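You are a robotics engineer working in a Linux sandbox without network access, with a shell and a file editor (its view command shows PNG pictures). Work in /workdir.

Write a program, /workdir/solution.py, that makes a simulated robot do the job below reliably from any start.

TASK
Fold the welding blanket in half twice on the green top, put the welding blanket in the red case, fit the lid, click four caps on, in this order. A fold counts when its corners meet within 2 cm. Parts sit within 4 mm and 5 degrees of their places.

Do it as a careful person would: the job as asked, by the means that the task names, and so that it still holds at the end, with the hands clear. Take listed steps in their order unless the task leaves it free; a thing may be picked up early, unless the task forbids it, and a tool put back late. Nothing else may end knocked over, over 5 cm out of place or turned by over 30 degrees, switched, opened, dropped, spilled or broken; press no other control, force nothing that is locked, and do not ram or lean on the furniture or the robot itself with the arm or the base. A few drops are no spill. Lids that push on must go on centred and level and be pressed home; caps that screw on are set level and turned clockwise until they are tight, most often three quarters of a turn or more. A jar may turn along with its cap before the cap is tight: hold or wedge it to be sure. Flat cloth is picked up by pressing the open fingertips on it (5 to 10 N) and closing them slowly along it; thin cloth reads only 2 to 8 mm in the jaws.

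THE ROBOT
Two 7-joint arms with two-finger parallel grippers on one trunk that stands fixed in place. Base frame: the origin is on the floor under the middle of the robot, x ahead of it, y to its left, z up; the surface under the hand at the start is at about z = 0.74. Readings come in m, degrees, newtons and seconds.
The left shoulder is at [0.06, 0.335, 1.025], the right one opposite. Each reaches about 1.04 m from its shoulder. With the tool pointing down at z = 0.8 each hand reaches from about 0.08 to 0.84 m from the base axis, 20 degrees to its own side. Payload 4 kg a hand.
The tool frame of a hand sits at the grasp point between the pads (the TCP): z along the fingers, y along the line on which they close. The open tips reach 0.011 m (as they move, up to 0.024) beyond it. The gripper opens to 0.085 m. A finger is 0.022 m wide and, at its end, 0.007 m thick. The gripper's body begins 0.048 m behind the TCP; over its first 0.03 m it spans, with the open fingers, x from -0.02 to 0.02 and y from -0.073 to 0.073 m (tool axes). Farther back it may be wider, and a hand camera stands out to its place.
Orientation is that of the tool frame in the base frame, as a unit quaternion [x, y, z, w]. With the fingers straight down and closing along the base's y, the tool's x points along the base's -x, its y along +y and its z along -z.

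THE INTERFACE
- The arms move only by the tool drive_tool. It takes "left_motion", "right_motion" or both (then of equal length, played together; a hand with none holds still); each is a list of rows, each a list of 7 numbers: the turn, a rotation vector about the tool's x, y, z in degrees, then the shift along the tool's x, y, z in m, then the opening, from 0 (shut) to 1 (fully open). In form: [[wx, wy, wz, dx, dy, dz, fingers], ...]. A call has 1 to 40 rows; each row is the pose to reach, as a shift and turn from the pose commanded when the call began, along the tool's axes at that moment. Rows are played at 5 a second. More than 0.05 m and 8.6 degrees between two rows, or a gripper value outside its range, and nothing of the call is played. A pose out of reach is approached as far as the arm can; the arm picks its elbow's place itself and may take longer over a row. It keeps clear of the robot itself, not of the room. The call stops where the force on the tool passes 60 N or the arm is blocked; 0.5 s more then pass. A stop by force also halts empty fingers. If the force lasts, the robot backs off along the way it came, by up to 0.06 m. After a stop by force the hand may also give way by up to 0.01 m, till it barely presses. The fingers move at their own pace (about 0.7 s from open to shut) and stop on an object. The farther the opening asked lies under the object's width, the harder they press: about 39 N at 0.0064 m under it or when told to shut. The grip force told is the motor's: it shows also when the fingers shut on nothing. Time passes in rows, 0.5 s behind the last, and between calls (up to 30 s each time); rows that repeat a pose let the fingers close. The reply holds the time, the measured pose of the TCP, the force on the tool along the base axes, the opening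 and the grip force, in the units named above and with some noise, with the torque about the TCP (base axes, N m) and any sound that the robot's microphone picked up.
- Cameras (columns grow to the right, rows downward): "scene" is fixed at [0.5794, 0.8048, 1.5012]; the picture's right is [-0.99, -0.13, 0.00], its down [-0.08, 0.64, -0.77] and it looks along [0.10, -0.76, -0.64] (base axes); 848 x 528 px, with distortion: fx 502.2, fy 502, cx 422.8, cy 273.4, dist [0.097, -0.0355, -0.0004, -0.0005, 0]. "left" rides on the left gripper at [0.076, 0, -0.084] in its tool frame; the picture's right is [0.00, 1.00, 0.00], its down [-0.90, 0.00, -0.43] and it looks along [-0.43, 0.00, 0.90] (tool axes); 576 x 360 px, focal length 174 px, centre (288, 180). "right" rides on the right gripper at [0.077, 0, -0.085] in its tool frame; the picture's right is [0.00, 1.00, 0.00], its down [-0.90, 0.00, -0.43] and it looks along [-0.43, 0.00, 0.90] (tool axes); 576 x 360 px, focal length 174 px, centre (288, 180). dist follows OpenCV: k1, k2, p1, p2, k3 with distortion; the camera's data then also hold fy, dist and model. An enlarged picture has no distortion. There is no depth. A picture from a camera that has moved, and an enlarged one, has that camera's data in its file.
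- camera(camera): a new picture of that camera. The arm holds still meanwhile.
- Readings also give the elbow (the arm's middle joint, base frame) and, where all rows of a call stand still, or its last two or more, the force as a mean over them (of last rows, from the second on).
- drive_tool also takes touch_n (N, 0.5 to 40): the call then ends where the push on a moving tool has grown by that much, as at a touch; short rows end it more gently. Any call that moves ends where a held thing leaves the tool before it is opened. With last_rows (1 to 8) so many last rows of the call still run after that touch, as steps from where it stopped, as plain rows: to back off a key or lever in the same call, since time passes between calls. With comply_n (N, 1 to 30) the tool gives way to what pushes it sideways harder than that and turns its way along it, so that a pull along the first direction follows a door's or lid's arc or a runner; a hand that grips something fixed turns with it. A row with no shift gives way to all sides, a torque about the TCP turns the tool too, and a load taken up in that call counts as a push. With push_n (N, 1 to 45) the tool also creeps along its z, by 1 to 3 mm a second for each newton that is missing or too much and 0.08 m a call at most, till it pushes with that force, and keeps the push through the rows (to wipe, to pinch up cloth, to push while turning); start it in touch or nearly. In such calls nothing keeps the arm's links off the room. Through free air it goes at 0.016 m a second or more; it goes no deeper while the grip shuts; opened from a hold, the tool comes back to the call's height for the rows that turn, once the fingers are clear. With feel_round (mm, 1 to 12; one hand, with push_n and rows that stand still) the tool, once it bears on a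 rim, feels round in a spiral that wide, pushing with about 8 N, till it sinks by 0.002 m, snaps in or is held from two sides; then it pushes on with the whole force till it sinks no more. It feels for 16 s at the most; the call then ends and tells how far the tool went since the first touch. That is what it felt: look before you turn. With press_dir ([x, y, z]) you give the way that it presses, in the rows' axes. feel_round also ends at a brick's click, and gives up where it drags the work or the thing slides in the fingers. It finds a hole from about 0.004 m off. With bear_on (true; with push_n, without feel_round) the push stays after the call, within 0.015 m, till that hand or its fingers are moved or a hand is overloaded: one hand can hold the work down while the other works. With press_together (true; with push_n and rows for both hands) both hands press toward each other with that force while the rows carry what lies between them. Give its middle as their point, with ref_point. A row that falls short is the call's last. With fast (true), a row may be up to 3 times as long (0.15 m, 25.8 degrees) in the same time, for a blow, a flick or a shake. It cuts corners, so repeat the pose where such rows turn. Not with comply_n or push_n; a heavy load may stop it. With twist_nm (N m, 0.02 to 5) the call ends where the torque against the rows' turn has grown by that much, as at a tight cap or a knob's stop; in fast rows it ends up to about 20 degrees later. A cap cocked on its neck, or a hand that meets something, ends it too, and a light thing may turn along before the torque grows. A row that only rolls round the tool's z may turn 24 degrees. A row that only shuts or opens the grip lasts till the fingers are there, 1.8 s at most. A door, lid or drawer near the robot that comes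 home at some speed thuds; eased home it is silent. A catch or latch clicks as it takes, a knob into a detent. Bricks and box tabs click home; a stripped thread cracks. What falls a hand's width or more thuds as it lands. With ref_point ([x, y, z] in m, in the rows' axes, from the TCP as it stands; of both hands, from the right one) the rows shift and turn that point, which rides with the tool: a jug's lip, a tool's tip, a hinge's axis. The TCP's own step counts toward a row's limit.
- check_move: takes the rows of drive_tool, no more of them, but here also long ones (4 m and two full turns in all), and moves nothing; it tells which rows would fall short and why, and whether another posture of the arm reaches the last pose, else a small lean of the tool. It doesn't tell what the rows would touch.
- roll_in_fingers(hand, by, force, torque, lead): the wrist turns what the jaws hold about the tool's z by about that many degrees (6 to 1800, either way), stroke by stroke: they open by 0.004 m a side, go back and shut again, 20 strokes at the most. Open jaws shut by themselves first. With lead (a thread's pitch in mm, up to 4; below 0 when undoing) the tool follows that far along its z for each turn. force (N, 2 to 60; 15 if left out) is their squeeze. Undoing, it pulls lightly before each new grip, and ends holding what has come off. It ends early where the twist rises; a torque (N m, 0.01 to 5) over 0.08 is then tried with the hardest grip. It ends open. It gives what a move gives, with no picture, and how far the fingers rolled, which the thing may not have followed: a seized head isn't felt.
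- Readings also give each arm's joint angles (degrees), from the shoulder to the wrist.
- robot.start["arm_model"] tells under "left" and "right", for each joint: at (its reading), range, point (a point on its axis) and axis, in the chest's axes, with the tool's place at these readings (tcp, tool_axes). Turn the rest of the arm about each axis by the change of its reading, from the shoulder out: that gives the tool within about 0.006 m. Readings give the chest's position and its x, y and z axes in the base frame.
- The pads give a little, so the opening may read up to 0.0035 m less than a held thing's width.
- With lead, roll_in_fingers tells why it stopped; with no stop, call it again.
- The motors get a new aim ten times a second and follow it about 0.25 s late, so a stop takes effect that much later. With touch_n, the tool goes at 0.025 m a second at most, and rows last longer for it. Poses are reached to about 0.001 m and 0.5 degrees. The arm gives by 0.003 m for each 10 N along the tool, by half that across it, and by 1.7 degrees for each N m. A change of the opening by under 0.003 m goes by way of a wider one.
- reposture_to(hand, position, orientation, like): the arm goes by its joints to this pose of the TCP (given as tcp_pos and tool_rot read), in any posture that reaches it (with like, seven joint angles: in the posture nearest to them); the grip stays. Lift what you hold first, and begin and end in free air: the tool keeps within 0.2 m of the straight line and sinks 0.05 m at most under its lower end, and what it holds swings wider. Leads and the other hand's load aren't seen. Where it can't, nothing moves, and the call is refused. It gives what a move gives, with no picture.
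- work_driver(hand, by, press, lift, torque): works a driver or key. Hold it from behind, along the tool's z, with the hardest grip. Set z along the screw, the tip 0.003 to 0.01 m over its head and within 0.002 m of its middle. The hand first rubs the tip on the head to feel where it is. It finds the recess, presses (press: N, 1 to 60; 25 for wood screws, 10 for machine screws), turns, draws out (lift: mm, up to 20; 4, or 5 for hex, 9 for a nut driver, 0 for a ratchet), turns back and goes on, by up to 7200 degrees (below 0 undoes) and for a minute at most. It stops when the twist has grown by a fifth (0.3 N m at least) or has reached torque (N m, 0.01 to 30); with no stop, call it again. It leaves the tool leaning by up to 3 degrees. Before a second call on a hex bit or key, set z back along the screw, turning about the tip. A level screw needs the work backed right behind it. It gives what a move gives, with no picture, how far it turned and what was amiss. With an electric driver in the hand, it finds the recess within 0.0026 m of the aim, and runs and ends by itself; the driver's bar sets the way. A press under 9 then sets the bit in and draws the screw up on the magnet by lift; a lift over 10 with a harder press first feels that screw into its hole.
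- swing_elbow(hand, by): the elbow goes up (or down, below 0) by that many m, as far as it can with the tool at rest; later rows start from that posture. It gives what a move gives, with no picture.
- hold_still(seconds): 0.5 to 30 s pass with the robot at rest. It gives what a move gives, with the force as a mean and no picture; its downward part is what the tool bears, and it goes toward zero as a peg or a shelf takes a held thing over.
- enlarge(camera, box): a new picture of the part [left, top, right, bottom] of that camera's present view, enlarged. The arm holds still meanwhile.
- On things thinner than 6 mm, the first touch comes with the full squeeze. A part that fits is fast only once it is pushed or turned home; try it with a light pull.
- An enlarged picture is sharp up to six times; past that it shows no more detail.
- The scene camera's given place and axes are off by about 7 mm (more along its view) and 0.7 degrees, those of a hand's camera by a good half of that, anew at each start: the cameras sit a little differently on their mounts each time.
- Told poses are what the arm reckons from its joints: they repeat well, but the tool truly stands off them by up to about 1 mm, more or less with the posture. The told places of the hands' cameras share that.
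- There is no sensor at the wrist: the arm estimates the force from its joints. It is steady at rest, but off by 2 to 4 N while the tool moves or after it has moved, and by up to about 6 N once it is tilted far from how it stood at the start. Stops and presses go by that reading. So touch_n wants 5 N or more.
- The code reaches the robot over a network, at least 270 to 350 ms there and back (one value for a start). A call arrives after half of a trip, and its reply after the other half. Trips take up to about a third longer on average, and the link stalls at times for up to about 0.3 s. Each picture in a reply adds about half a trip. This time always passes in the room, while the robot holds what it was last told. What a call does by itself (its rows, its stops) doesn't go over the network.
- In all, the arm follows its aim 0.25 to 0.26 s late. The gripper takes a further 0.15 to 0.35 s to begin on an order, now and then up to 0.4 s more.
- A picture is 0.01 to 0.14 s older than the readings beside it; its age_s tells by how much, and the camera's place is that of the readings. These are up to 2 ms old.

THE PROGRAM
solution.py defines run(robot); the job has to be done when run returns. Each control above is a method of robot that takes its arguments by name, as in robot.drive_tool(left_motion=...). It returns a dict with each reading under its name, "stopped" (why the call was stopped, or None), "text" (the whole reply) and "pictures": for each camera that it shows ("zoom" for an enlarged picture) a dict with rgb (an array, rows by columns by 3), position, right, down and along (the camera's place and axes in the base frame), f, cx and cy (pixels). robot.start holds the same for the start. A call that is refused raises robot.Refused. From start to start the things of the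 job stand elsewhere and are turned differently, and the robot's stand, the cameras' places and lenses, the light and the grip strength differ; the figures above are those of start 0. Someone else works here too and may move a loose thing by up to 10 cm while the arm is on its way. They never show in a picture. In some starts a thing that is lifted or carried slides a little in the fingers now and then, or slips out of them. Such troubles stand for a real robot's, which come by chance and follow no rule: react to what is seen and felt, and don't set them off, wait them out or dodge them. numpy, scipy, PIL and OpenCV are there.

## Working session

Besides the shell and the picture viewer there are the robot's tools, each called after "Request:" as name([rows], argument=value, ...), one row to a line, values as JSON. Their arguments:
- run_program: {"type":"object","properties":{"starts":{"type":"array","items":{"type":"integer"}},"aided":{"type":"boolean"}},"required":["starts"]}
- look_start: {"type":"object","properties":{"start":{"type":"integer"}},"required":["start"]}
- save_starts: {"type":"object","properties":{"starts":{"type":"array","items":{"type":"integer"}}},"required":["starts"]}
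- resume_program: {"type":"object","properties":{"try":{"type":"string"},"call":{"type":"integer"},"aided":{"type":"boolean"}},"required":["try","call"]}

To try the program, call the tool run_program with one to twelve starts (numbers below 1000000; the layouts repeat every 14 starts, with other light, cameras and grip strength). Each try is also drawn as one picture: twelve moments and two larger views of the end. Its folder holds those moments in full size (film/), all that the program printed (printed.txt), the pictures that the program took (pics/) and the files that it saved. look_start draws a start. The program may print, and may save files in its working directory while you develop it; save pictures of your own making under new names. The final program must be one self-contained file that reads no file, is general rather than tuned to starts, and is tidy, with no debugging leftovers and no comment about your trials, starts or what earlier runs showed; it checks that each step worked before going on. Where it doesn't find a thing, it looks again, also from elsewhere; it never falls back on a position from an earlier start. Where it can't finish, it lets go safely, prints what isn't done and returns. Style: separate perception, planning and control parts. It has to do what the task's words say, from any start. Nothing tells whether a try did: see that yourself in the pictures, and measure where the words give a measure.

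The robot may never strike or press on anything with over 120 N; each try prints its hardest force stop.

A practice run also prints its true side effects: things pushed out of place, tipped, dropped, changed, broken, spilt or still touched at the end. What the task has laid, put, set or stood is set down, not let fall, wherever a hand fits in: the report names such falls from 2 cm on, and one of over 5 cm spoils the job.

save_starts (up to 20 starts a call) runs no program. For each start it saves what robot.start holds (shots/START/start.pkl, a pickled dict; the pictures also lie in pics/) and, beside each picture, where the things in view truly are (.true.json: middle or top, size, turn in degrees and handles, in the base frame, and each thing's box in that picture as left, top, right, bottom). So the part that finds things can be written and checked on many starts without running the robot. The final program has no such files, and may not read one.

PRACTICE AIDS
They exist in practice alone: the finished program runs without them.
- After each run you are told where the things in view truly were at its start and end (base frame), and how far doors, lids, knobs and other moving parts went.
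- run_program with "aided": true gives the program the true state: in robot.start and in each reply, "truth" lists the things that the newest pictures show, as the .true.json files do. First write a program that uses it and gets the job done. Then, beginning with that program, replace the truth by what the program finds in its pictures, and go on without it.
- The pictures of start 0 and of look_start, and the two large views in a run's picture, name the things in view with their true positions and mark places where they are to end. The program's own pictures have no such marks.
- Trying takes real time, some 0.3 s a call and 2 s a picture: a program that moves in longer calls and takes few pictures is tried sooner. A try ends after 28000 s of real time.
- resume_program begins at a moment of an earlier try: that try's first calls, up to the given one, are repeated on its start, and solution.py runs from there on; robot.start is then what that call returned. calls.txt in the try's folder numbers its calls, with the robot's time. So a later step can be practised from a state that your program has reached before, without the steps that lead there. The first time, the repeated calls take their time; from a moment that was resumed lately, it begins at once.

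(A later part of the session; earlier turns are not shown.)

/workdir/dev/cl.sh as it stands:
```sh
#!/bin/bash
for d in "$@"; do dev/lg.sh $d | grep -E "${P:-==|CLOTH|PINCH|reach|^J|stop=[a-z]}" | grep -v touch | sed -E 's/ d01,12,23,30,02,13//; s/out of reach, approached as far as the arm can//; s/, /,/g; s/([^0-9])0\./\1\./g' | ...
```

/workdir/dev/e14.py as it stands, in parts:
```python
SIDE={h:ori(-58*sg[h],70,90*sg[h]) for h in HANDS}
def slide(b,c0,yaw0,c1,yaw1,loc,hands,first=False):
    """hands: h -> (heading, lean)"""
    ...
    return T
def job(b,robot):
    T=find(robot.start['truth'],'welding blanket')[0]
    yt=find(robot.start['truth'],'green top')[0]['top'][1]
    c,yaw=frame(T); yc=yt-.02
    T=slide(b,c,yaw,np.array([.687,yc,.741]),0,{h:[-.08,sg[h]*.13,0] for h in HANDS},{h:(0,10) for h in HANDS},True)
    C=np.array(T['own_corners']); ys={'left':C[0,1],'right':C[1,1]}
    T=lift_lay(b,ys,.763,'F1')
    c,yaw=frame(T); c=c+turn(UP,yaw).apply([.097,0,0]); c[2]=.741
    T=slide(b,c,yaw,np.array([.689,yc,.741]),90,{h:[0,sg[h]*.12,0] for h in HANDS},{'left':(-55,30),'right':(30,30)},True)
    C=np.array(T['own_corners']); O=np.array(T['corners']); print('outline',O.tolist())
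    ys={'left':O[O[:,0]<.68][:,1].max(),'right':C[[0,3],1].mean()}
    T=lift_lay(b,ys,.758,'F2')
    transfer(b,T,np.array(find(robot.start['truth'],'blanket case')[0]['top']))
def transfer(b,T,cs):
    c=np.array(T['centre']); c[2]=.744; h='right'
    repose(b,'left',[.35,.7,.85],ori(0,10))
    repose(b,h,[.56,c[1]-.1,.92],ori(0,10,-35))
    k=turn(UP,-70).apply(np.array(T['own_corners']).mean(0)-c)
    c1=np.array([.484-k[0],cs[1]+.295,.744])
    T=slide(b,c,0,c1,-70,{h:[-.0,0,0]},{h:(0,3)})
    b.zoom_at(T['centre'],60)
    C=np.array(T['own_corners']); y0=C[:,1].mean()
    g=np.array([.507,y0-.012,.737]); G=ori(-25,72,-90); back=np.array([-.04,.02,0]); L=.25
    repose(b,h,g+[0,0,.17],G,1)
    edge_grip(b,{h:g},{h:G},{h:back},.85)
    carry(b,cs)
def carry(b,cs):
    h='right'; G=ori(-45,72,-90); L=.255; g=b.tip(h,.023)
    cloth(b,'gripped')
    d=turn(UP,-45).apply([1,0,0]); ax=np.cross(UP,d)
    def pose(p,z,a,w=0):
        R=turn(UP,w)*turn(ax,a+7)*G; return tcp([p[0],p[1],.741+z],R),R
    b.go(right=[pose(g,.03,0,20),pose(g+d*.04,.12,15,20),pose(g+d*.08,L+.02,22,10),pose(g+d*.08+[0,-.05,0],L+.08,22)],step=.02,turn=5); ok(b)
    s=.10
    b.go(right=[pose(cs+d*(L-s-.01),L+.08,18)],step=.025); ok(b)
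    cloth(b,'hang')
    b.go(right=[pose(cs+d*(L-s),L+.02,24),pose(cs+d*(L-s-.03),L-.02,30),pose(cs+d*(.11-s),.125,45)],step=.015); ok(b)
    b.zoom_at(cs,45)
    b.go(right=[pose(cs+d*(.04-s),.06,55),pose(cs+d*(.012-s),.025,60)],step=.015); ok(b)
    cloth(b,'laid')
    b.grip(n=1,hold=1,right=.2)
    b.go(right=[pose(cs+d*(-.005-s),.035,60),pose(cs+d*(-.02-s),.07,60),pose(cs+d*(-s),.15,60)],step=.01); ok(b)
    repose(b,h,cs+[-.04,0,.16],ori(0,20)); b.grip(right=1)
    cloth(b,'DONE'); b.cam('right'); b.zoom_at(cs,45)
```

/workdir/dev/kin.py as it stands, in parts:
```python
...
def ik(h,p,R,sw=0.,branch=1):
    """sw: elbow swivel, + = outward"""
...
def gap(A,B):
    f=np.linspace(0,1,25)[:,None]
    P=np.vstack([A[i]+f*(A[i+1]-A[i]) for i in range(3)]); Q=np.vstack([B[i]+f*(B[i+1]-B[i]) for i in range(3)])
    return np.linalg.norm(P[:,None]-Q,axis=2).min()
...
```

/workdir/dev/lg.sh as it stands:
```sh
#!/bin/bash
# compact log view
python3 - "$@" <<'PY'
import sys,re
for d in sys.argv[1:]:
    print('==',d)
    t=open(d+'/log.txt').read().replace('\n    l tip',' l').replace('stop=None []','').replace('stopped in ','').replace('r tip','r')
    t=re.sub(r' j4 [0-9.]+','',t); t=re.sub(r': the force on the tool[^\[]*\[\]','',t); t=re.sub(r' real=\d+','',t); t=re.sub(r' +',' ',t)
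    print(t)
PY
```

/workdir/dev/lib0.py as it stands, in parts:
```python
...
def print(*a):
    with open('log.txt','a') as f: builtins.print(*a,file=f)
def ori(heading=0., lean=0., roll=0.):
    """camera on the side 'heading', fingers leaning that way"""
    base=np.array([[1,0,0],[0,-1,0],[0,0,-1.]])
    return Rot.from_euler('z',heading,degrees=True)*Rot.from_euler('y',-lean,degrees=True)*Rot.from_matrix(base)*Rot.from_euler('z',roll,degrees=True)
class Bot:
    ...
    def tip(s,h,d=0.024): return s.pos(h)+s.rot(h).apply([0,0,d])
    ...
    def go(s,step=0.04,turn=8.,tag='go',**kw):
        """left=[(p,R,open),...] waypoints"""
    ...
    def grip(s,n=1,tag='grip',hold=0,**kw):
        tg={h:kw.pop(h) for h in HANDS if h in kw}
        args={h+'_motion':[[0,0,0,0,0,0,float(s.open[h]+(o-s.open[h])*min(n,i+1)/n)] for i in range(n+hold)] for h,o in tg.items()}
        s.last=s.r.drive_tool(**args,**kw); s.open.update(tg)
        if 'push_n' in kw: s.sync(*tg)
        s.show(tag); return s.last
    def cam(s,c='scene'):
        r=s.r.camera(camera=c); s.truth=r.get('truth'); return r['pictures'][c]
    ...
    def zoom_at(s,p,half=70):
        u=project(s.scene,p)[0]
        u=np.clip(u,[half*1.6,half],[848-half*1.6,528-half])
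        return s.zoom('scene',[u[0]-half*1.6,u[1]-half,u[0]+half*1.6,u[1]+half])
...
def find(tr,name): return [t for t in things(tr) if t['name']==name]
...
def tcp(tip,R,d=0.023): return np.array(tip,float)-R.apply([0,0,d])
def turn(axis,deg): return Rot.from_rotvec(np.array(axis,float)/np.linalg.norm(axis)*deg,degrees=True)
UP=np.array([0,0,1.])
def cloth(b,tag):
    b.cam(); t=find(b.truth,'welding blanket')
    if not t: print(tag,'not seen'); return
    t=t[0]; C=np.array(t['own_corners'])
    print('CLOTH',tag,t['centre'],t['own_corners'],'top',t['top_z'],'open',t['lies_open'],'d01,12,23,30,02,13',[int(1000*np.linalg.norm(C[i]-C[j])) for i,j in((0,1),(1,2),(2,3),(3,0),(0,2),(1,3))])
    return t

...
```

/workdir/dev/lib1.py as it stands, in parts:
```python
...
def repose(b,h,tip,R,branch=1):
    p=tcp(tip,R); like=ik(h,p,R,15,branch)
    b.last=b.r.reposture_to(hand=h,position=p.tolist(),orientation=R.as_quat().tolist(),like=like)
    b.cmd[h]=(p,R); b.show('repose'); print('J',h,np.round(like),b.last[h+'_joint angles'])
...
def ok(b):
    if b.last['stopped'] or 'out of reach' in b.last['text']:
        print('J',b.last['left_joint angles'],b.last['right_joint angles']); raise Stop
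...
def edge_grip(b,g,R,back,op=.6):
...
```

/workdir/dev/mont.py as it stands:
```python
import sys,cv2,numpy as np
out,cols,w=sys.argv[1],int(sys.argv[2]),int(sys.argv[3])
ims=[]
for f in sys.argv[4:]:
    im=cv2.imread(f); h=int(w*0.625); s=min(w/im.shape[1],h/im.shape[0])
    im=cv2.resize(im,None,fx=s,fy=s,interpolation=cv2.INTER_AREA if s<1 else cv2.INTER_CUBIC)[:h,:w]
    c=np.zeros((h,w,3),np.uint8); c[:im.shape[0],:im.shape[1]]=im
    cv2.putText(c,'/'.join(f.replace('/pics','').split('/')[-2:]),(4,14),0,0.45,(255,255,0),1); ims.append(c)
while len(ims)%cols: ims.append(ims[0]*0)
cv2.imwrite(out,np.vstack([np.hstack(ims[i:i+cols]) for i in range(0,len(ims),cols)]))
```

View /tmp/m.png

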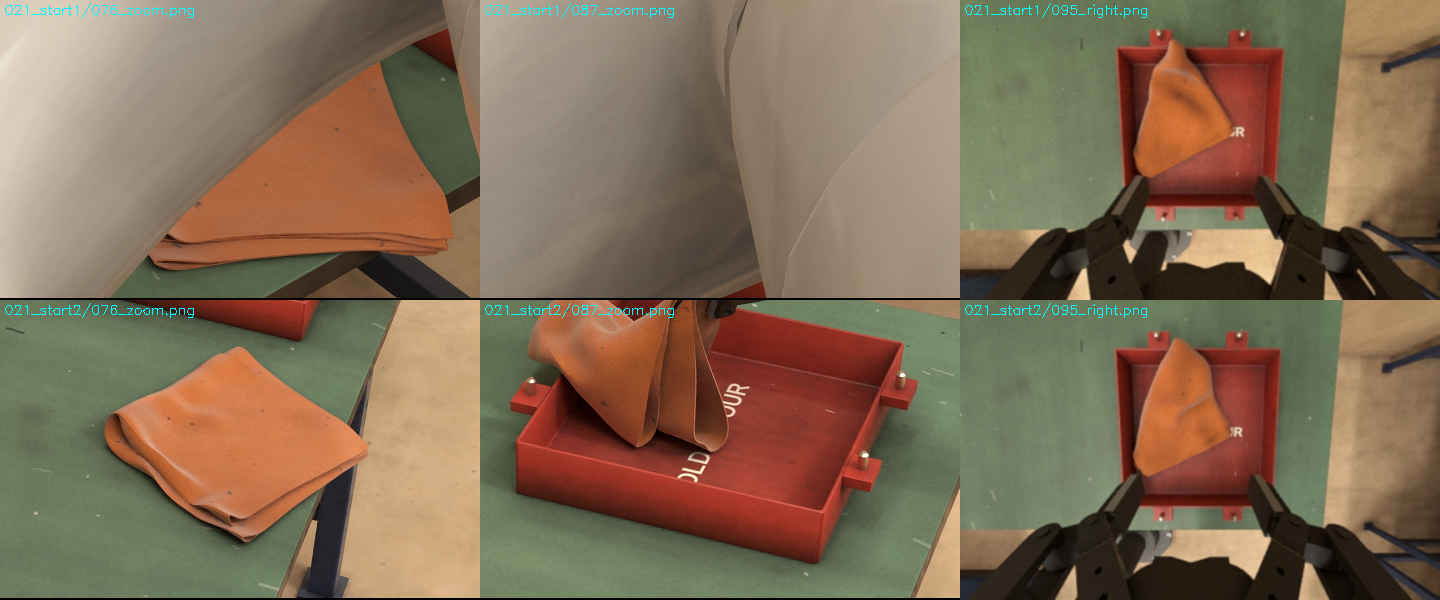

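```bash
cd /workdir; python3 - <<'E'
s=open('dev/e14.py').read()
s=s[:s.index('def job(')]
s+='''
def transfer(b,T,cs):
    c=np.array(T['centre']); c[2]=.744; h='right'
    repose(b,'left',[.35,.7,.85],ori(0,10))
    repose(b,h,[.56,c[1]-.1,.92],ori(0,10))
    k=np.array(T['own_corners']).mean(0)-c
    c1=np.array([.492-k[0],cs[1]+.36,.744])
    T=slide(b,c,0,c1,0,{h:[-.02,0,0]},{h:(0,3)})
    C=np.array(T['own_corners']); y0=C[:,1].mean()
    g=np.array([.503,y0+.024,.737]); G=SIDE[h]
    repose(b,h,g+[0,-.05,.17],G,-1)
    edge_grip(b,{h:g},{h:G},{h:np.array([-.01,-.06,0])},.7)
    cloth(b,'gripped')
def carry(b,cs):
    h='right'; g=b.tip(h,.023); L=.25; s=.095
    d=turn(UP,45).apply([1,0,0])
    def pose(p,z,lean,w=45):
        R=ori(w,lean,-90); return tcp([p[0],p[1],.741+z],R),R
    b.go(right=[pose(g,.03,65,56),pose(g+d*.05,.12,40,50),pose(g+d*.14,L-.03,10),pose(g+d*.16,L+.09,5)],step=.02,turn=5); ok(b)
    print('J',b.last['right_joint angles'])
    b.go(right=[pose(cs-d*(L-s-.01),L+.09,5)],step=.025); ok(b)
    cloth(b,'hang'); b.zoom_at(cs+[-.05,0,.13],80); b.cam('right')
    b.go(right=[pose(cs-d*(L-s-.03),L+.02,5),pose(cs-d*(L-s-.07),L-.02,3),pose(cs+d*(s-.1),.125,3)],step=.015); ok(b)
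    b.zoom_at(cs,45); b.cam('right')
    b.go(right=[pose(cs+d*(s-.04),.06,6),pose(cs+d*(s-.005),.025,8)],step=.015); ok(b)
    cloth(b,'laid'); b.cam('right'); print('J',b.last['right_joint angles'])
    b.grip(n=1,hold=1,right=.2)
    b.go(right=[pose(cs+d*(.005+s),.035,8),pose(cs+d*(.02+s),.07,8),pose(cs+d*s,.15,8)],step=.01); ok(b)
    repose(b,h,cs+[-.04,0,.16],ori(0,20)); b.grip(right=1)
    cloth(b,'DONE'); b.cam('right'); b.zoom_at(cs,45)
def job(b,robot):
    T=cloth(b,'start'); cs=np.array(find(b.truth,'blanket case')[0]['top'])
    if b.last['right_grasp_force']<5: transfer(b,T,cs)
    carry(b,cs)
'''
open('dev/e15.py','w').write(s)
E
cat dev/lib0.py dev/lib1.py dev/e15.py > solution.py; sed -n 46,52p runs/021_start1/calls.txt
```

```text
46 151.9 s camera
47 154.7 s drive_tool
48 157.9 s drive_tool
49 158.2 s camera
50 163.8 s reposture_to
51 171.1 s reposture_to
52 173.2 s drive_tool
```

Request:
resume_program(try="021_start1", call=48, aided=true)

```text
start 1: the program ran to its end; ended at 200 s after 16 calls; force stops 1, the hardest at 72 N; side effects: weld blanket is still touched; picture: runs/022_start1/film.png
truly, at the start (base frame, m): welding blanket middle [0.775, 0.091, 0.741], its own corners [[0.578, 0.303, 0.741], [0.569, -0.099, 0.741], [0.966, -0.114, 0.741], [0.975, 0.287, 0.741]], 100% lying open; green top top [0.87, 0.1, 0.74], turned -90.0 degrees; blanket case top [0.715, -0.285, 0.744], turned -90.0 degrees; case lid middle [0.76, 0.515, 0.758], turned 0.0 degrees; black cap middle [0.538, 0.43, 0.748], turned -79.0 degrees; black cap middle [0.583, 0.421, 0.748], turned 61.0 degrees; black cap middle [0.583, 0.555, 0.748], turned -127.0 degrees; black cap middle [0.547, 0.373, 0.748], turned 109.0 degrees
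truly, at the end (base frame, m): welding blanket middle [0.587, 0.074, 0.743], its own corners [[0.5, -0.029, 0.746], [0.495, -0.013, 0.733], [0.495, -0.021, 0.735], [0.493, -0.023, 0.741]], 27% lying open; green top top [0.87, 0.1, 0.74], turned -90.0 degrees; case lid middle [0.76, 0.515, 0.758], turned 0.0 degrees; black cap middle [0.538, 0.43, 0.748], turned -79.0 degrees; black cap middle [0.583, 0.421, 0.748], turned 61.0 degrees; black cap middle [0.583, 0.555, 0.748], turned -127.0 degrees; black cap middle [0.547, 0.373, 0.748], turned 109.0 degrees; red case middle [0.715, -0.285, 0.773], turned -90.0 degrees
```

```bash
cd /workdir; P=. dev/cl.sh runs/022_start1 | tail -12; ls runs/022_start1/pics runs/022_start1/film; tail -8 runs/022_start1/calls.txt
```

```text
[go] t=183.6 l [.3502 .6998 .8496] F[-.2,-1.0,1.2] w .0103 .0 | r [ .5507 -.1253 .905 ] F[.6,-.7,-1.0] w .0 30.6 |
CLOTH slid [.586,.074,.743] [[.5,-.03,.745],[.495,-.014,.733],[.494,-.022,.734],[.492,-.024,.741]] top .767 open .27 [20,8,7,10,14,13]
[repose] t=192.3 l [.3502 .6997 .8496] F[-.4,-.6,.8] w .0103 .0 | r [ .5037 -.0478 .9063] F[-.7,.0,-3.1] w .0 30.8 |
J right [-12. 45. -22. 139. 49. -59. 101.] [-12.7,45.3,-21.6,138.1,49.8,-58.7,101.2]
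[go] t=194.2 l [.3501 .6998 .8496] F[-.2,-.8,.7] w .0103 .0 | r [ .4982 -.0491 .7365] F[-1.4,.5,-3.8] w .06 .1 |
[PINCH0] t=196.0 l [.3501 .6998 .8496] F[-.3,-.5,.5] w .0103 .0 | r [.5085 .0112 .7364] F[-1.6,-.5,-3.0] w .06 .0 |
[PINCH] t=198.0 l [.3505 .6998 .8494] F[-.5,-.6,.5] w .0103 .1 | r [.5047 .0033 .7292] F[2.2,2.8,-22.8] w .0293 37.4 |
J [-77.1,32.7,-27.9,102.6,9.6,42.3,47.1] [-1.9,77.6,-17.7,127.0,42.1,-72.4,120.1]
CLOTH gripped [.586,.073,.743] [[.499,-.031,.747],[.495,-.015,.732],[.494,-.023,.733],[.492,-.025,.741]] top .767 open .27 [22,8,8,11,16,13]
[go] t=199.9 stop=row 3 (right hand): the force on the tool passed its limit ['stops so far: 1,the hardest at 72 N'] l [.3499 .6999 .8494] F[.2,.0,1.1] w .0103 .1 | r [.506 .0071 .733 ] F[-.8,.4,-2.6] w .0437 .0 |
J [-77.2,32.7,-27.9,102.6,9.6,42.2,47.2] [.0,71.3,-19.6,128.1,35.7,-64.2,117.5]
CLOTH stop [.587,.074,.743] [[.5,-.029,.746],[.495,-.012,.733],[.495,-.02,.734],[.493,-.022,.74]] top .767 open .27 [21,8,6,11,15,12]
runs/022_start1/film:
00_0s.png
01_23s.png
02_40s.png
03_60s.png
04_78s.png
05_94s.png
06_122s.png
07_139s.png
08_158s.png
09_184s.png
10_194s.png
11_200s.png

runs/022_start1/pics:
070_scene.json
070_scene.png
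071_scene.json
071_scene.png
080_scene.json
080_scene.png
086_scene.json
086_scene.png
088_scene.json
088_scene.png
57 183.8 s camera
58 192.3 s reposture_to
59 194.2 s drive_tool
60 196.0 s drive_tool
61 198.0 s drive_tool
62 198.3 s camera
63 199.9 s drive_tool
64 200.2 s camera
```

```bash
cd /workdir; P=CLOTH dev/cl.sh runs/022_start1 runs/021_start1 runs/021_start2 runs/021_start8; python3 dev/mont.py /tmp/m.png 2 700 runs/022_start1/film/10_194s.png runs/022_start1/film/11_200s.png
```

```text
CLOTH start [.636,.074,.744] [[.549,-.029,.746],[.542,-.013,.741],[.542,-.021,.742],[.542,-.023,.744]] top .768 open .28 [18,8,2,9,11,10]
CLOTH slid [.586,.074,.743] [[.5,-.03,.745],[.495,-.014,.733],[.494,-.022,.734],[.492,-.024,.741]] top .767 open .27 [20,8,7,10,14,13]
CLOTH gripped [.586,.073,.743] [[.499,-.031,.747],[.495,-.015,.732],[.494,-.023,.733],[.492,-.025,.741]] top .767 open .27 [22,8,8,11,16,13]
CLOTH stop [.587,.074,.743] [[.5,-.029,.746],[.495,-.012,.733],[.495,-.02,.734],[.493,-.022,.74]] top .767 open .27 [21,8,6,11,15,12]
CLOTH slid [.691,.076,.74] [[.493,.284,.732],[.495,-.116,.725],[.884,-.125,.741],[.886,.276,.741]] top .746 open 1.0 [400,389,401,393,565,553]
CLOTH F1half [.658,.072,.777] [[.675,.283,.905],[.673,-.114,.906],[.54,-.137,.741],[.52,.263,.741]] top .906 open .55 [397,213,400,226,470,439]
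CLOTH F1laid [.619,.061,.743] [[.535,.262,.768],[.532,-.137,.768],[.532,-.137,.741],[.523,.264,.741]] top .768 open .51 [399,27,401,29,399,402]
CLOTH F1DONE [.619,.062,.742] [[.529,.262,.748],[.528,-.135,.741],[.532,-.137,.741],[.523,.264,.741]] top .758 open .51 [397,4,401,9,399,399]
CLOTH slid [.693,.073,.742] [[.489,-.011,.742],[.883,-.029,.742],[.886,-.024,.741],[.488,-.01,.735]] top .757 open .5 [394,5,398,7,397,395]
CLOTH F2half [.67,.078,.779] [[.676,-.015,.906],[.54,-.015,.741],[.54,-.02,.743],[.671,-.009,.908]] top .908 open .28 [213,5,210,8,212,212]
CLOTH F2laid [.635,.075,.746] [[.549,-.019,.777],[.54,-.015,.741],[.54,-.02,.743],[.545,-.013,.775]] top .777 open .27 [37,5,33,7,35,34]
CLOTH F2DONE [.635,.076,.744] [[.544,-.022,.746],[.54,-.015,.741],[.54,-.02,.743],[.538,-.015,.744]] top .764 open .27 [9,5,5,9,5,3]
CLOTH slid [.606,.016,.744] [[.481,-.025,.736],[.484,-.017,.725],[.48,-.021,.728],[.479,-.016,.734]] top .764 open .27 [13,6,7,9,9,10]
CLOTH gripped [.602,.016,.744] [[.476,-.024,.752],[.487,-.02,.746],[.474,-.02,.75],[.474,-.015,.752]] top .764 open .27 [13,13,5,9,4,15]
CLOTH hang [.839,-.366,.98] [[.798,-.375,1.098],[.808,-.373,1.09],[.798,-.371,1.098],[.8,-.367,1.1]] top 1.1 open .09 [12,12,4,8,4,14]
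CLOTH laid [.744,-.242,.76] [[.649,-.225,.797],[.653,-.217,.789],[.649,-.221,.801],[.653,-.218,.803]] top .815 open .15 [12,13,5,10,5,14]
CLOTH DONE [.744,-.24,.757] [[.629,-.19,.755],[.638,-.185,.745],[.628,-.18,.751],[.631,-.178,.756]] top .815 open .17 [14,12,6,12,10,14]
CLOTH slid [.693,-.072,.74] [[.493,.132,.731],[.496,-.267,.731],[.889,-.27,.741],[.885,.13,.741]] top .743 open 1.0 [399,393,400,392,564,555]
CLOTH F1half [.66,-.075,.777] [[.672,.13,.908],[.675,-.266,.903],[.532,-.276,.741],[.529,.124,.741]] top .908 open .57 [396,216,400,219,460,446]
CLOTH F1laid [.624,-.078,.743] [[.533,.123,.769],[.536,-.274,.767],[.532,-.277,.741],[.53,.124,.741]] top .769 open .52 [397,26,401,28,400,398]
CLOTH F1DONE [.624,-.078,.742] [[.527,.124,.743],[.531,-.274,.742],[.532,-.277,.741],[.53,.124,.741]] top .757 open .53 [398,3,401,3,401,398]
CLOTH slid [.692,-.076,.742] [[.489,-.165,.735],[.882,-.177,.743],[.885,-.177,.741],[.488,-.161,.732]] top .757 open .51 [393,3,397,5,396,394]
CLOTH F2half [.67,-.079,.779] [[.672,-.163,.909],[.546,-.178,.741],[.545,-.184,.743],[.67,-.158,.908]] top .909 open .29 [210,6,208,5,210,208]
CLOTH F2laid [.637,-.086,.747] [[.55,-.183,.777],[.546,-.178,.741],[.544,-.184,.743],[.55,-.178,.775]] top .779 open .27 [36,6,33,5,34,34]
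CLOTH F2DONE [.637,-.086,.744] [[.547,-.184,.746],[.546,-.178,.741],[.544,-.184,.743],[.544,-.18,.744]] top .779 open .27 [7,6,4,5,4,4]
CLOTH slid [.605,-.13,.744] [[.481,-.175,.738],[.486,-.169,.727],[.481,-.173,.729],[.48,-.169,.736]] top .778 open .27 [13,6,8,6,9,10]
CLOTH gripped [.601,-.131,.745] [[.476,-.174,.753],[.48,-.169,.749],[.474,-.172,.752],[.475,-.169,.753]] top .779 open .27 [7,7,3,5,3,6]
CLOTH hang [.834,-.513,.978] [[.798,-.524,1.098],[.802,-.519,1.095],[.797,-.521,1.098],[.8,-.518,1.1]] top 1.1 open .1 [7,6,4,6,3,5]
CLOTH laid [.74,-.398,.765] [[.649,-.374,.797],[.652,-.368,.797],[.648,-.372,.8],[.652,-.37,.802]] top .812 open .15 [6,6,4,7,3,5]
CLOTH DONE [.74,-.397,.762] [[.631,-.337,.754],[.634,-.326,.746],[.631,-.329,.745],[.632,-.329,.752]] top .812 open .17 [13,4,7,8,12,7]
CLOTH slid [.691,-.123,.74] [[.492,.082,.728],[.496,-.318,.728],[.887,-.32,.741],[.883,.08,.741]] top .744 open 1.0 [400,391,400,391,563,555]
CLOTH F1half [.663,-.126,.778] [[.672,.082,.907],[.673,-.314,.905],[.543,-.332,.741],[.53,.068,.741]] top .907 open .56 [396,210,400,218,464,439]
CLOTH stop [.63,-.132,.744] [[.548,.067,.775],[.548,-.328,.772],[.543,-.332,.741],[.531,.069,.741]] top .775 open .52 [395,31,401,38,400,398]
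```

View /workdir/runs/022_start1/film.png

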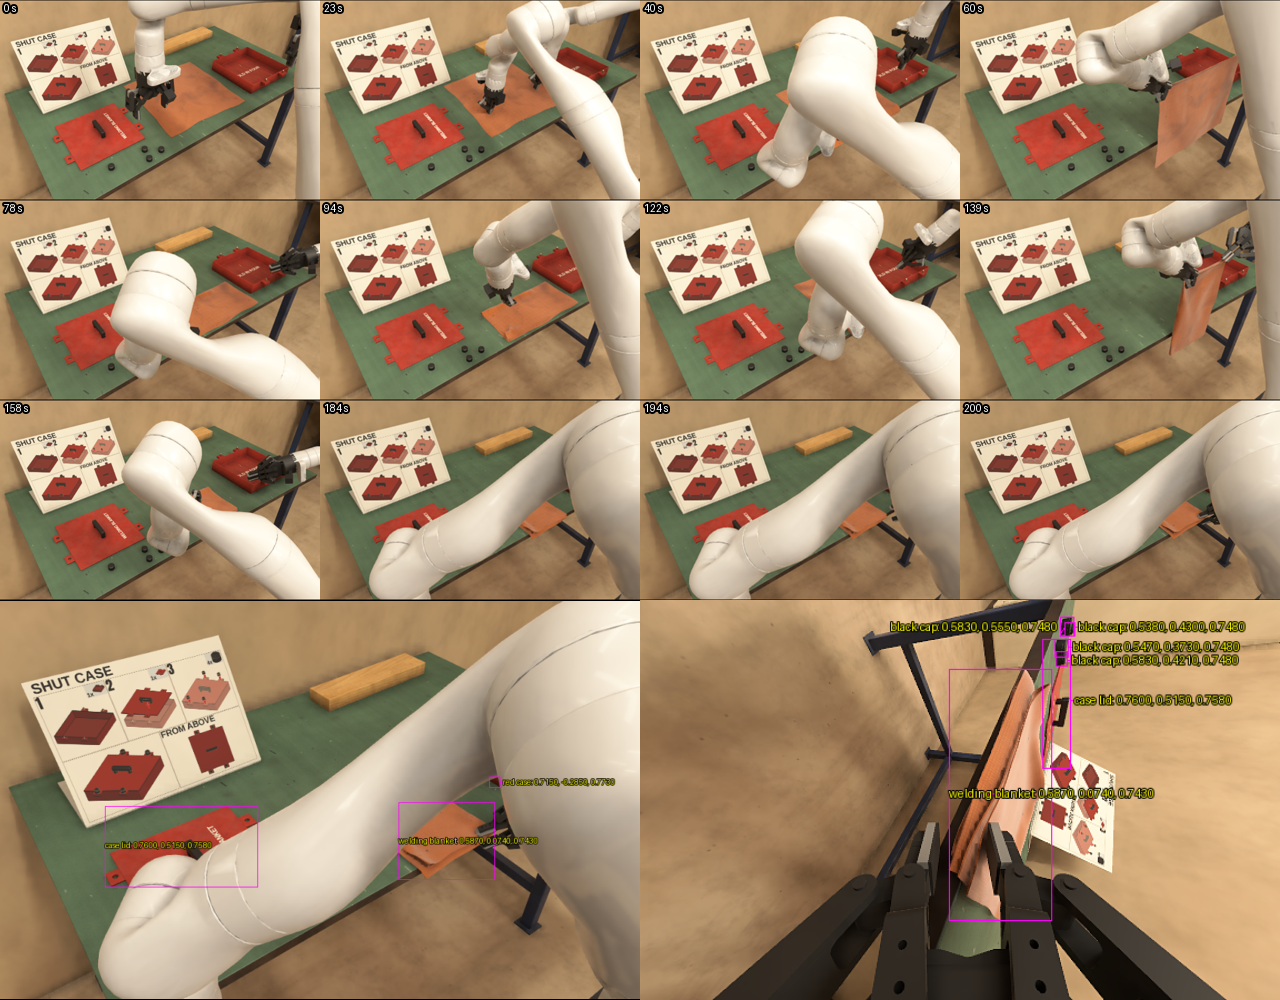

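```bash
cd /workdir; sed -i 's/g=np.array(\[.503,y0+.024,.737\])/g=np.array([.4995,y0+.024,.737])/; s/c1=np.array(\[.492-k\[0\]/c1=np.array([.486-k[0]/; s/repose(b,.left.,\[.35,.7,.85\],ori(0,10))/repose(b,"left",[.5,.3,1.0],ori(-70,60)); b.grip(left=1)/' dev/e15.py; sed -i "s/cloth(b,'hang'); b.zoom_at(cs+\[-.05,0,.13\],80); b.cam('right')/cloth(b,'hang'); b.cam('left'); b.cam('right')/" dev/e15.py; cat dev/lib0.py dev/lib1.py dev/e15.py > solution.py
```

```text
(no output)
```

Request:
resume_program(try="021_start1", call=48, aided=true)

```text
start 1: the program ran to its end; ended at 208 s after 17 calls; force stops 0; side effects: weld blanket is still touched; picture: runs/023_start1/film.png
truly, at the start (base frame, m): welding blanket middle [0.775, 0.091, 0.741], its own corners [[0.578, 0.303, 0.741], [0.569, -0.099, 0.741], [0.966, -0.114, 0.741], [0.975, 0.287, 0.741]], 100% lying open; green top top [0.87, 0.1, 0.74], turned -90.0 degrees; blanket case top [0.715, -0.285, 0.744], turned -90.0 degrees; case lid middle [0.76, 0.515, 0.758], turned 0.0 degrees; black cap middle [0.538, 0.43, 0.748], turned -79.0 degrees; black cap middle [0.583, 0.421, 0.748], turned 61.0 degrees; black cap middle [0.583, 0.555, 0.748], turned -127.0 degrees; black cap middle [0.547, 0.373, 0.748], turned 109.0 degrees
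truly, at the end (base frame, m): welding blanket middle [0.616, 0.1, 0.921], its own corners [[0.611, 0.103, 1.058], [0.601, 0.112, 1.042], [0.604, 0.109, 1.05], [0.603, 0.109, 1.056]], 9% lying open; green top top [0.87, 0.1, 0.74], turned -90.0 degrees; case lid middle [0.76, 0.515, 0.758], turned 0.0 degrees; black cap middle [0.538, 0.43, 0.748], turned -79.0 degrees; black cap middle [0.583, 0.421, 0.748], turned 61.0 degrees; black cap middle [0.583, 0.555, 0.748], turned -127.0 degrees; black cap middle [0.547, 0.373, 0.748], turned 109.0 degrees
```

```bash
cd /workdir; dev/cl.sh runs/023_start1 | tail -14; tail -8 runs/023_start1/calls.txt
```

```text
== runs/023_start1
CLOTH start [.636,.074,.744] [[.549,-.029,.746],[.542,-.013,.741],[.542,-.021,.742],[.542,-.023,.744]] top .768 open .28 [18,8,2,9,11,10]
J left [-55. 31. -29. 108. -50. 66. 129.] [-55.5,32.0,-28.8,107.4,-49.3,66.5,128.7]
J right [ 22. 38. -23. 76. 23. 63. -49.] [23.0,37.5,-20.2,75.9,20.7,61.8,-47.3]
CLOTH slid [.579,.075,.743] [[.493,-.028,.739],[.491,-.012,.727],[.49,-.02,.729],[.487,-.022,.734]] top .767 open .27 [20,8,6,9,13,12]
J right [-11. 45. -22. 139. 48. -60. 102.] [-11.5,44.9,-20.6,138.6,49.6,-59.5,101.1]
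[PINCH0] t=200.2 l [.5 .2993 .9998] F[-.2,-1.7,-.3] w .0851 .1 | r [.505 .0128 .7367] F[-1.7,-.4,-1.8] w .0593 .0 |
[PINCH] t=202.2 l [.4999 .2993 .9998] F[-.2,-1.9,-.4] w .0851 .1 | r [.501 .0073 .7435] F[-.6,2.1,6.7] w .0046 38.0 |
J [-55.5,31.9,-28.9,107.3,-49.3,66.6,128.6] [-1.3,76.9,-17.5,128.1,42.6,-74.6,120.8]
CLOTH gripped [.573,.072,.743] [[.49,-.028,.757],[.488,-.008,.748],[.486,-.017,.752],[.483,-.021,.755]] top .767 open .26 [22,10,5,10,12,15]
[go] t=207.8 stop=None ['right hand : row 20 (row 20: joint 4 at its end (1 is at the shoulder); short by .008 m and 1.0 degrees)'] l [.5 .2993 .9998] F[-.4,-2.4,-.5] w .0851 .0 | r [.6064 .1125 1.0212] F[1.2,-.4,-1.6] w .0042 37.7 |
J [-55.5,31.9,-28.9,107.3,-49.3,66.6,128.6] [38.4,62.9,-7.9,2.1,6.9,107.4,96.0]
CLOTH stop [.617,.102,.921] [[.611,.103,1.058],[.601,.112,1.042],[.604,.109,1.05],[.603,.109,1.056]] top 1.058 open .09 [20,9,6,10,12,14]
58 188.2 s camera
59 196.5 s reposture_to
60 198.4 s drive_tool
61 200.2 s drive_tool
62 202.2 s drive_tool
63 202.5 s camera
64 207.8 s drive_tool
65 208.1 s camera
```

```bash
cd /workdir; python3 - <<'E'
s=open('dev/e15.py').read()
s=s.replace('''        R=ori(w,lean,-90); return tcp([p[0],p[1],.741+z],R),R
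''','''        while True:
            R=ori(w,lean,-90); q=tcp([p[0],p[1],.741+z],R)
            if np.linalg.norm(q-R.apply([0,0,.3095])-[.06,-.335,1.025])<.722 or lean>80: return q,R
            lean+=1
''')
s=s.replace("b.go(right=[pose(g,.03,65,56),pose(g+d*.05,.12,40,50),pose(g+d*.14,L-.03,10),pose(g+d*.16,L+.09,5)],step=.02,turn=5); ok(b)",
"if g[2]<.8: b.go(right=[pose(g,.03,65,56),pose(g+d*.05,.12,40,50),pose(g+d*.10,L-.03,10),pose(g+d*.10,L+.06,5)],step=.02,turn=5); ok(b)")
s=s.replace("cs=np.array(find(b.truth,'blanket case')[0]['top'])","cs=np.array([.715,find(b.truth,'green top')[0]['top'][1]-.385,.744])")
open('dev/e15.py','w').write(s)
E
cat dev/lib0.py dev/lib1.py dev/e15.py > solution.py
```

```text
(no output)
```

Request:
resume_program(try="023_start1", call=63, aided=true)

```text
start 1: the program crashed; ended at 204 s after 2 calls; force stops 0; side effects: weld blanket is still touched; picture: runs/024_start1/film.png
truly, at the start (base frame, m): welding blanket middle [0.775, 0.091, 0.741], its own corners [[0.578, 0.303, 0.741], [0.569, -0.099, 0.741], [0.966, -0.114, 0.741], [0.975, 0.287, 0.741]], 100% lying open; green top top [0.87, 0.1, 0.74], turned -90.0 degrees; blanket case top [0.715, -0.285, 0.744], turned -90.0 degrees; case lid middle [0.76, 0.515, 0.758], turned 0.0 degrees; black cap middle [0.538, 0.43, 0.748], turned -79.0 degrees; black cap middle [0.583, 0.421, 0.748], turned 61.0 degrees; black cap middle [0.583, 0.555, 0.748], turned -127.0 degrees; black cap middle [0.547, 0.373, 0.748], turned 109.0 degrees
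truly, at the end (base frame, m): welding blanket middle [0.573, 0.072, 0.743], its own corners [[0.49, -0.028, 0.757], [0.488, -0.008, 0.748], [0.486, -0.017, 0.752], [0.483, -0.021, 0.755]], 26% lying open; case lid middle [0.76, 0.515, 0.758], turned 0.0 degrees; black cap middle [0.538, 0.43, 0.748], turned -79.0 degrees; black cap middle [0.583, 0.421, 0.748], turned 61.0 degrees; black cap middle [0.583, 0.555, 0.748], turned -127.0 degrees; black cap middle [0.547, 0.373, 0.748], turned 109.0 degrees; red case middle [0.715, -0.285, 0.773], turned -90.0 degrees
Traceback (most recent call last):
  File "solution.py", line 250, in run
    try: job(b,robot)
         ~~~^^^^^^^^^
  File "solution.py", line 324, in job
    T=cloth(b,'start'); cs=np.array([.715,find(b.truth,'green top')[0]['top'][1]-.385,.744])
                                          ~~~~~~~~~~~~~~~~~~~~~~~~~^^^
IndexError: list index out of range
```

```bash
cd /workdir; dev/cl.sh runs/024_start1 | tail -14; ls runs/024_start1/pics/*.png
```

```text
== runs/024_start1
CLOTH start [.573,.072,.743] [[.49,-.028,.757],[.488,-.008,.748],[.486,-.017,.752],[.483,-.021,.755]] top .767 open .26 [22,10,5,10,12,15]
runs/024_start1/pics/089_scene.png
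runs/024_start1/pics/090_scene.png
runs/024_start1/pics/091_scene.png
```

```bash
cd /workdir; sed -i "s/find(b.truth,'green top')\[0\]\['top'\]\[1\]-.385/YT-.385/" dev/e15.py; (cat dev/lib0.py dev/lib1.py dev/e15.py; echo "YT=.1") > solution.py
```

```text
(no output)
```

Request:
resume_program(try="023_start1", call=63, aided=true)

```text
start 1: the program ran to its end; ended at 243 s after 20 calls; force stops 0; side effects: none; picture: runs/025_start1/film.png
truly, at the start (base frame, m): welding blanket middle [0.775, 0.091, 0.741], its own corners [[0.578, 0.303, 0.741], [0.569, -0.099, 0.741], [0.966, -0.114, 0.741], [0.975, 0.287, 0.741]], 100% lying open; green top top [0.87, 0.1, 0.74], turned -90.0 degrees; blanket case top [0.715, -0.285, 0.744], turned -90.0 degrees; case lid middle [0.76, 0.515, 0.758], turned 0.0 degrees; black cap middle [0.538, 0.43, 0.748], turned -79.0 degrees; black cap middle [0.583, 0.421, 0.748], turned 61.0 degrees; black cap middle [0.583, 0.555, 0.748], turned -127.0 degrees; black cap middle [0.547, 0.373, 0.748], turned 109.0 degrees
truly, at the end (base frame, m): welding blanket middle [0.745, -0.299, 0.755], its own corners [[0.839, -0.214, 0.755], [0.797, -0.209, 0.761], [0.813, -0.206, 0.755], [0.825, -0.208, 0.747]], 19% lying open; green top top [0.87, 0.1, 0.74], turned -90.0 degrees; blanket case top [0.715, -0.285, 0.744], turned -90.0 degrees; case lid middle [0.76, 0.515, 0.758], turned 0.0 degrees; black cap middle [0.538, 0.43, 0.748], turned -79.0 degrees; black cap middle [0.583, 0.421, 0.748], turned 61.0 degrees; black cap middle [0.583, 0.555, 0.748], turned -127.0 degrees; black cap middle [0.547, 0.373, 0.748], turned 109.0 degrees; red case middle [0.715, -0.285, 0.773], turned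 -90.0 degrees
```

```bash
cd /workdir; dev/cl.sh runs/025_start1 | tail -14; ls runs/025_start1/pics/*.png
```

```text
== runs/025_start1
CLOTH start [.573,.072,.743] [[.49,-.028,.757],[.488,-.008,.748],[.486,-.017,.752],[.483,-.021,.755]] top .767 open .26 [22,10,5,10,12,15]
J [36.1,51.7,-10.3,22.9,8.0,101.0,94.4]
CLOTH hang [.629,-.396,.978] [[.621,-.393,1.114],[.61,-.385,1.099],[.613,-.387,1.107],[.613,-.386,1.113]] top 1.114 open .09 [20,8,6,10,12,14]
CLOTH laid [.744,-.299,.757] [[.783,-.234,.798],[.773,-.225,.782],[.776,-.228,.79],[.776,-.228,.796]] top .798 open .18 [20,9,6,9,12,14]
J [4.1,68.9,-8.8,37.2,4.8,68.6,126.5]
J right [ -9. 35. -25. 87. 25. 43. -25.] [-8.9,35.9,-23.1,86.2,24.1,42.3,-23.3]
CLOTH DONE [.745,-.299,.755] [[.839,-.214,.755],[.797,-.209,.761],[.813,-.206,.755],[.825,-.208,.747]] top .794 open .19 [42,17,14,17,27,31]
runs/025_start1/pics/090_scene.png
runs/025_start1/pics/091_scene.png
runs/025_start1/pics/092_scene.png
runs/025_start1/pics/095_scene.png
runs/025_start1/pics/096_left.png
runs/025_start1/pics/097_right.png
runs/025_start1/pics/099_zoom.png
runs/025_start1/pics/100_right.png
runs/025_start1/pics/102_scene.png
runs/025_start1/pics/103_right.png
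runs/025_start1/pics/109_scene.png
runs/025_start1/pics/110_right.png
runs/025_start1/pics/111_zoom.png
```

```bash
cd /workdir; p=runs/025_start1/pics; python3 dev/mont.py /tmp/m.png 3 480 $p/095_scene.png $p/097_right.png $p/099_zoom.png $p/103_right.png $p/110_right.png $p/111_zoom.png
```

```text
(no output)
```

View /tmp/m.png

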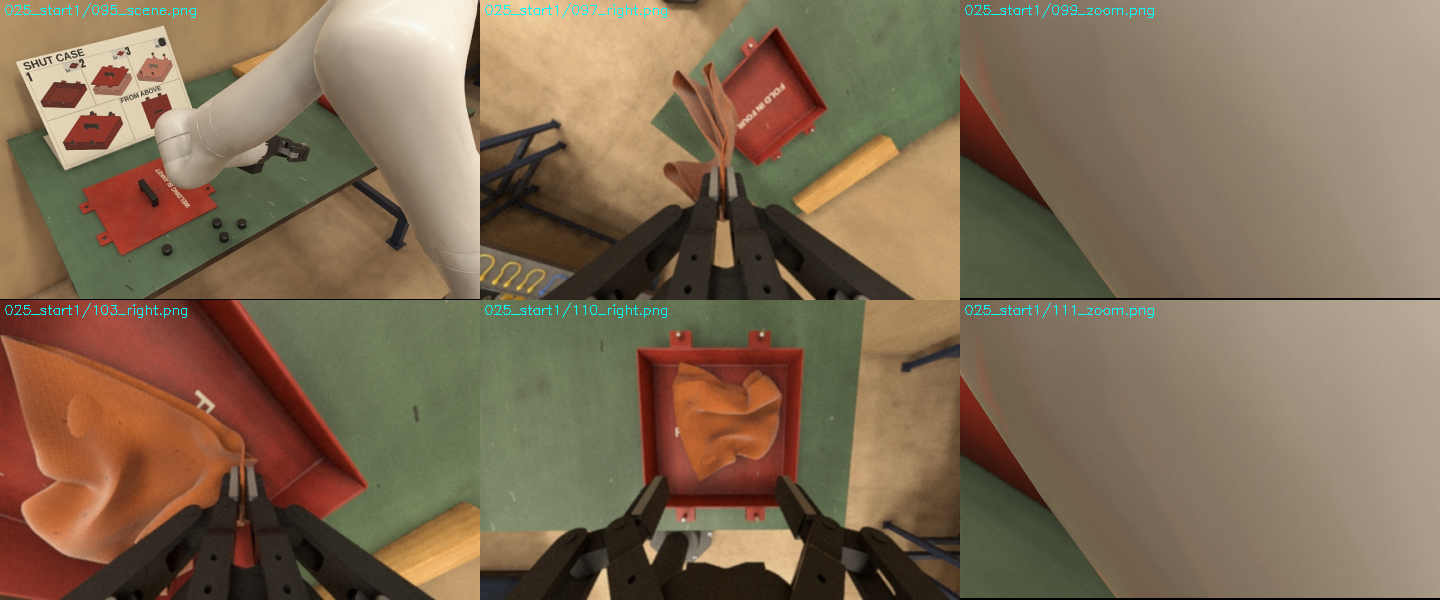

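```bash
cd /workdir; cat > /tmp/k.py <<'E'
exec(open('/workdir/dev/kin.py').read())
Y=lambda a:turn([0,1,0],a)
G={'left':ori(-48,70,90),'right':ori(38,70,-90)}
for cy in(-.485,-.285):
  print(cy)
  for x,z,al,ar in[(.62,.28,25,25),(.72,.28,22,25),(.80,.27,8,20),(.80,.185,10,22),(.76,.15,22,30),(.715,.10,35,42),(.675,.06,42,52),(.66,.05,45,60),(.65,.035,45,70)]:
    o=[];P=[]
    for h,y,a in(('left',cy+.09,al),('right',cy-.06,ar)):
        R=Y(a)*G[h]; p=tcp([x,y,.741+z],R); r=ik(h,p,R,15,1)
        d=np.linalg.norm(p-R.apply([0,0,.3095])-[.06,.335*sg[h],1.025])
        o.append(f'{d:.3f} '+(str(np.round(r[0])) if r else 'X')); P.append(r)
    print(x,z,*o, round(gap(P[0][1],P[1][1]),3) if all(P) else '')
E
python3 /tmp/k.py; sed -n 54,60p runs/023_start1/calls.txt
```

```text
-0.485
0.62 0.28 0.677 [ 44.  55. -18.  46.  11.  25.  72.] 0.593 [-58.  41. -22.  73. -40.  72. 174.] 0.179
0.72 0.28 0.734 [ 44.  73. -15.   6.   1.  46.  87.] 0.662 [-47.  51. -18.  52. -38.  75. 163.] 0.179
0.8 0.27 0.752 X 0.702 [-41.  61. -17.  35. -40.  76. 161.] 
0.8 0.185 0.746 X 0.692 [-41.  65. -16.  40. -41.  71. 167.] 
0.76 0.15 0.743 X 0.682 [-42.  65. -17.  44. -35.  72. 163.] 
0.715 0.1 0.742 X 0.683 [-41.  67. -16.  44. -27.  76. 155.] 
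0.675 0.06 0.731 [ 42.  85. -15.  12. -14.  43.  88.] 0.685 [-41.  69. -16.  43. -21.  81. 149.] 0.179
0.66 0.05 0.729 [ 41.  84. -15.  15. -16.  43.  88.] 0.703 [-39.  73. -16.  34. -17.  89. 141.] 0.179
0.65 0.035 0.722 [ 41.  83. -15.  22. -17.  38.  90.] 0.733 [-34.  85. -15.   8. -14. 109. 131.] 0.179
-0.285
0.62 0.28 0.547 [ 21.  37. -24.  85. -33.  11. 122.] 0.480 [-49.  27. -31. 100. -49.  48. 173.] 0.179
0.72 0.28 0.616 [ 21.  46. -20.  67. -30.  20. 123.] 0.563 [-36.  37. -24.  81. -44.  50. 163.] 0.179
0.8 0.27 0.637 [ 21.  54. -18.  60. -58.  12. 162.] 0.610 [-30.  46. -20.  69. -46.  49. 165.] 0.179
0.8 0.185 0.631 [  21.   60.  -17.   63.  -89.   12. -166.] 0.598 [-30.  52. -19.  72. -50.  45. 173.] 0.179
0.76 0.15 0.626 [ 21.  60. -17.  64. -59.  15. 156.] 0.587 [-30.  52. -19.  75. -44.  46. 166.] 0.179
0.715 0.1 0.625 [ 21.  61. -17.  64. -47.  22. 137.] 0.588 [-30.  54. -19.  75. -34.  51. 154.] 0.179
0.675 0.06 0.613 [ 21.  63. -17.  68. -50.  23. 136.] 0.590 [-29.  57. -18.  74. -28.  55. 145.] 0.179
0.66 0.05 0.610 [ 21.  63. -17.  69. -50.  25. 134.] 0.611 [-28.  59. -18.  68. -23.  63. 136.] 0.179
0.65 0.035 0.602 [ 21.  63. -17.  71. -55.  23. 140.] 0.646 [-25.  65. -17.  58. -18.  74. 127.] 0.179
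54 178.3 s drive_tool
55 182.2 s drive_tool
56 185.0 s drive_tool
57 188.0 s drive_tool
58 188.2 s camera
59 196.5 s reposture_to
60 198.4 s drive_tool
```

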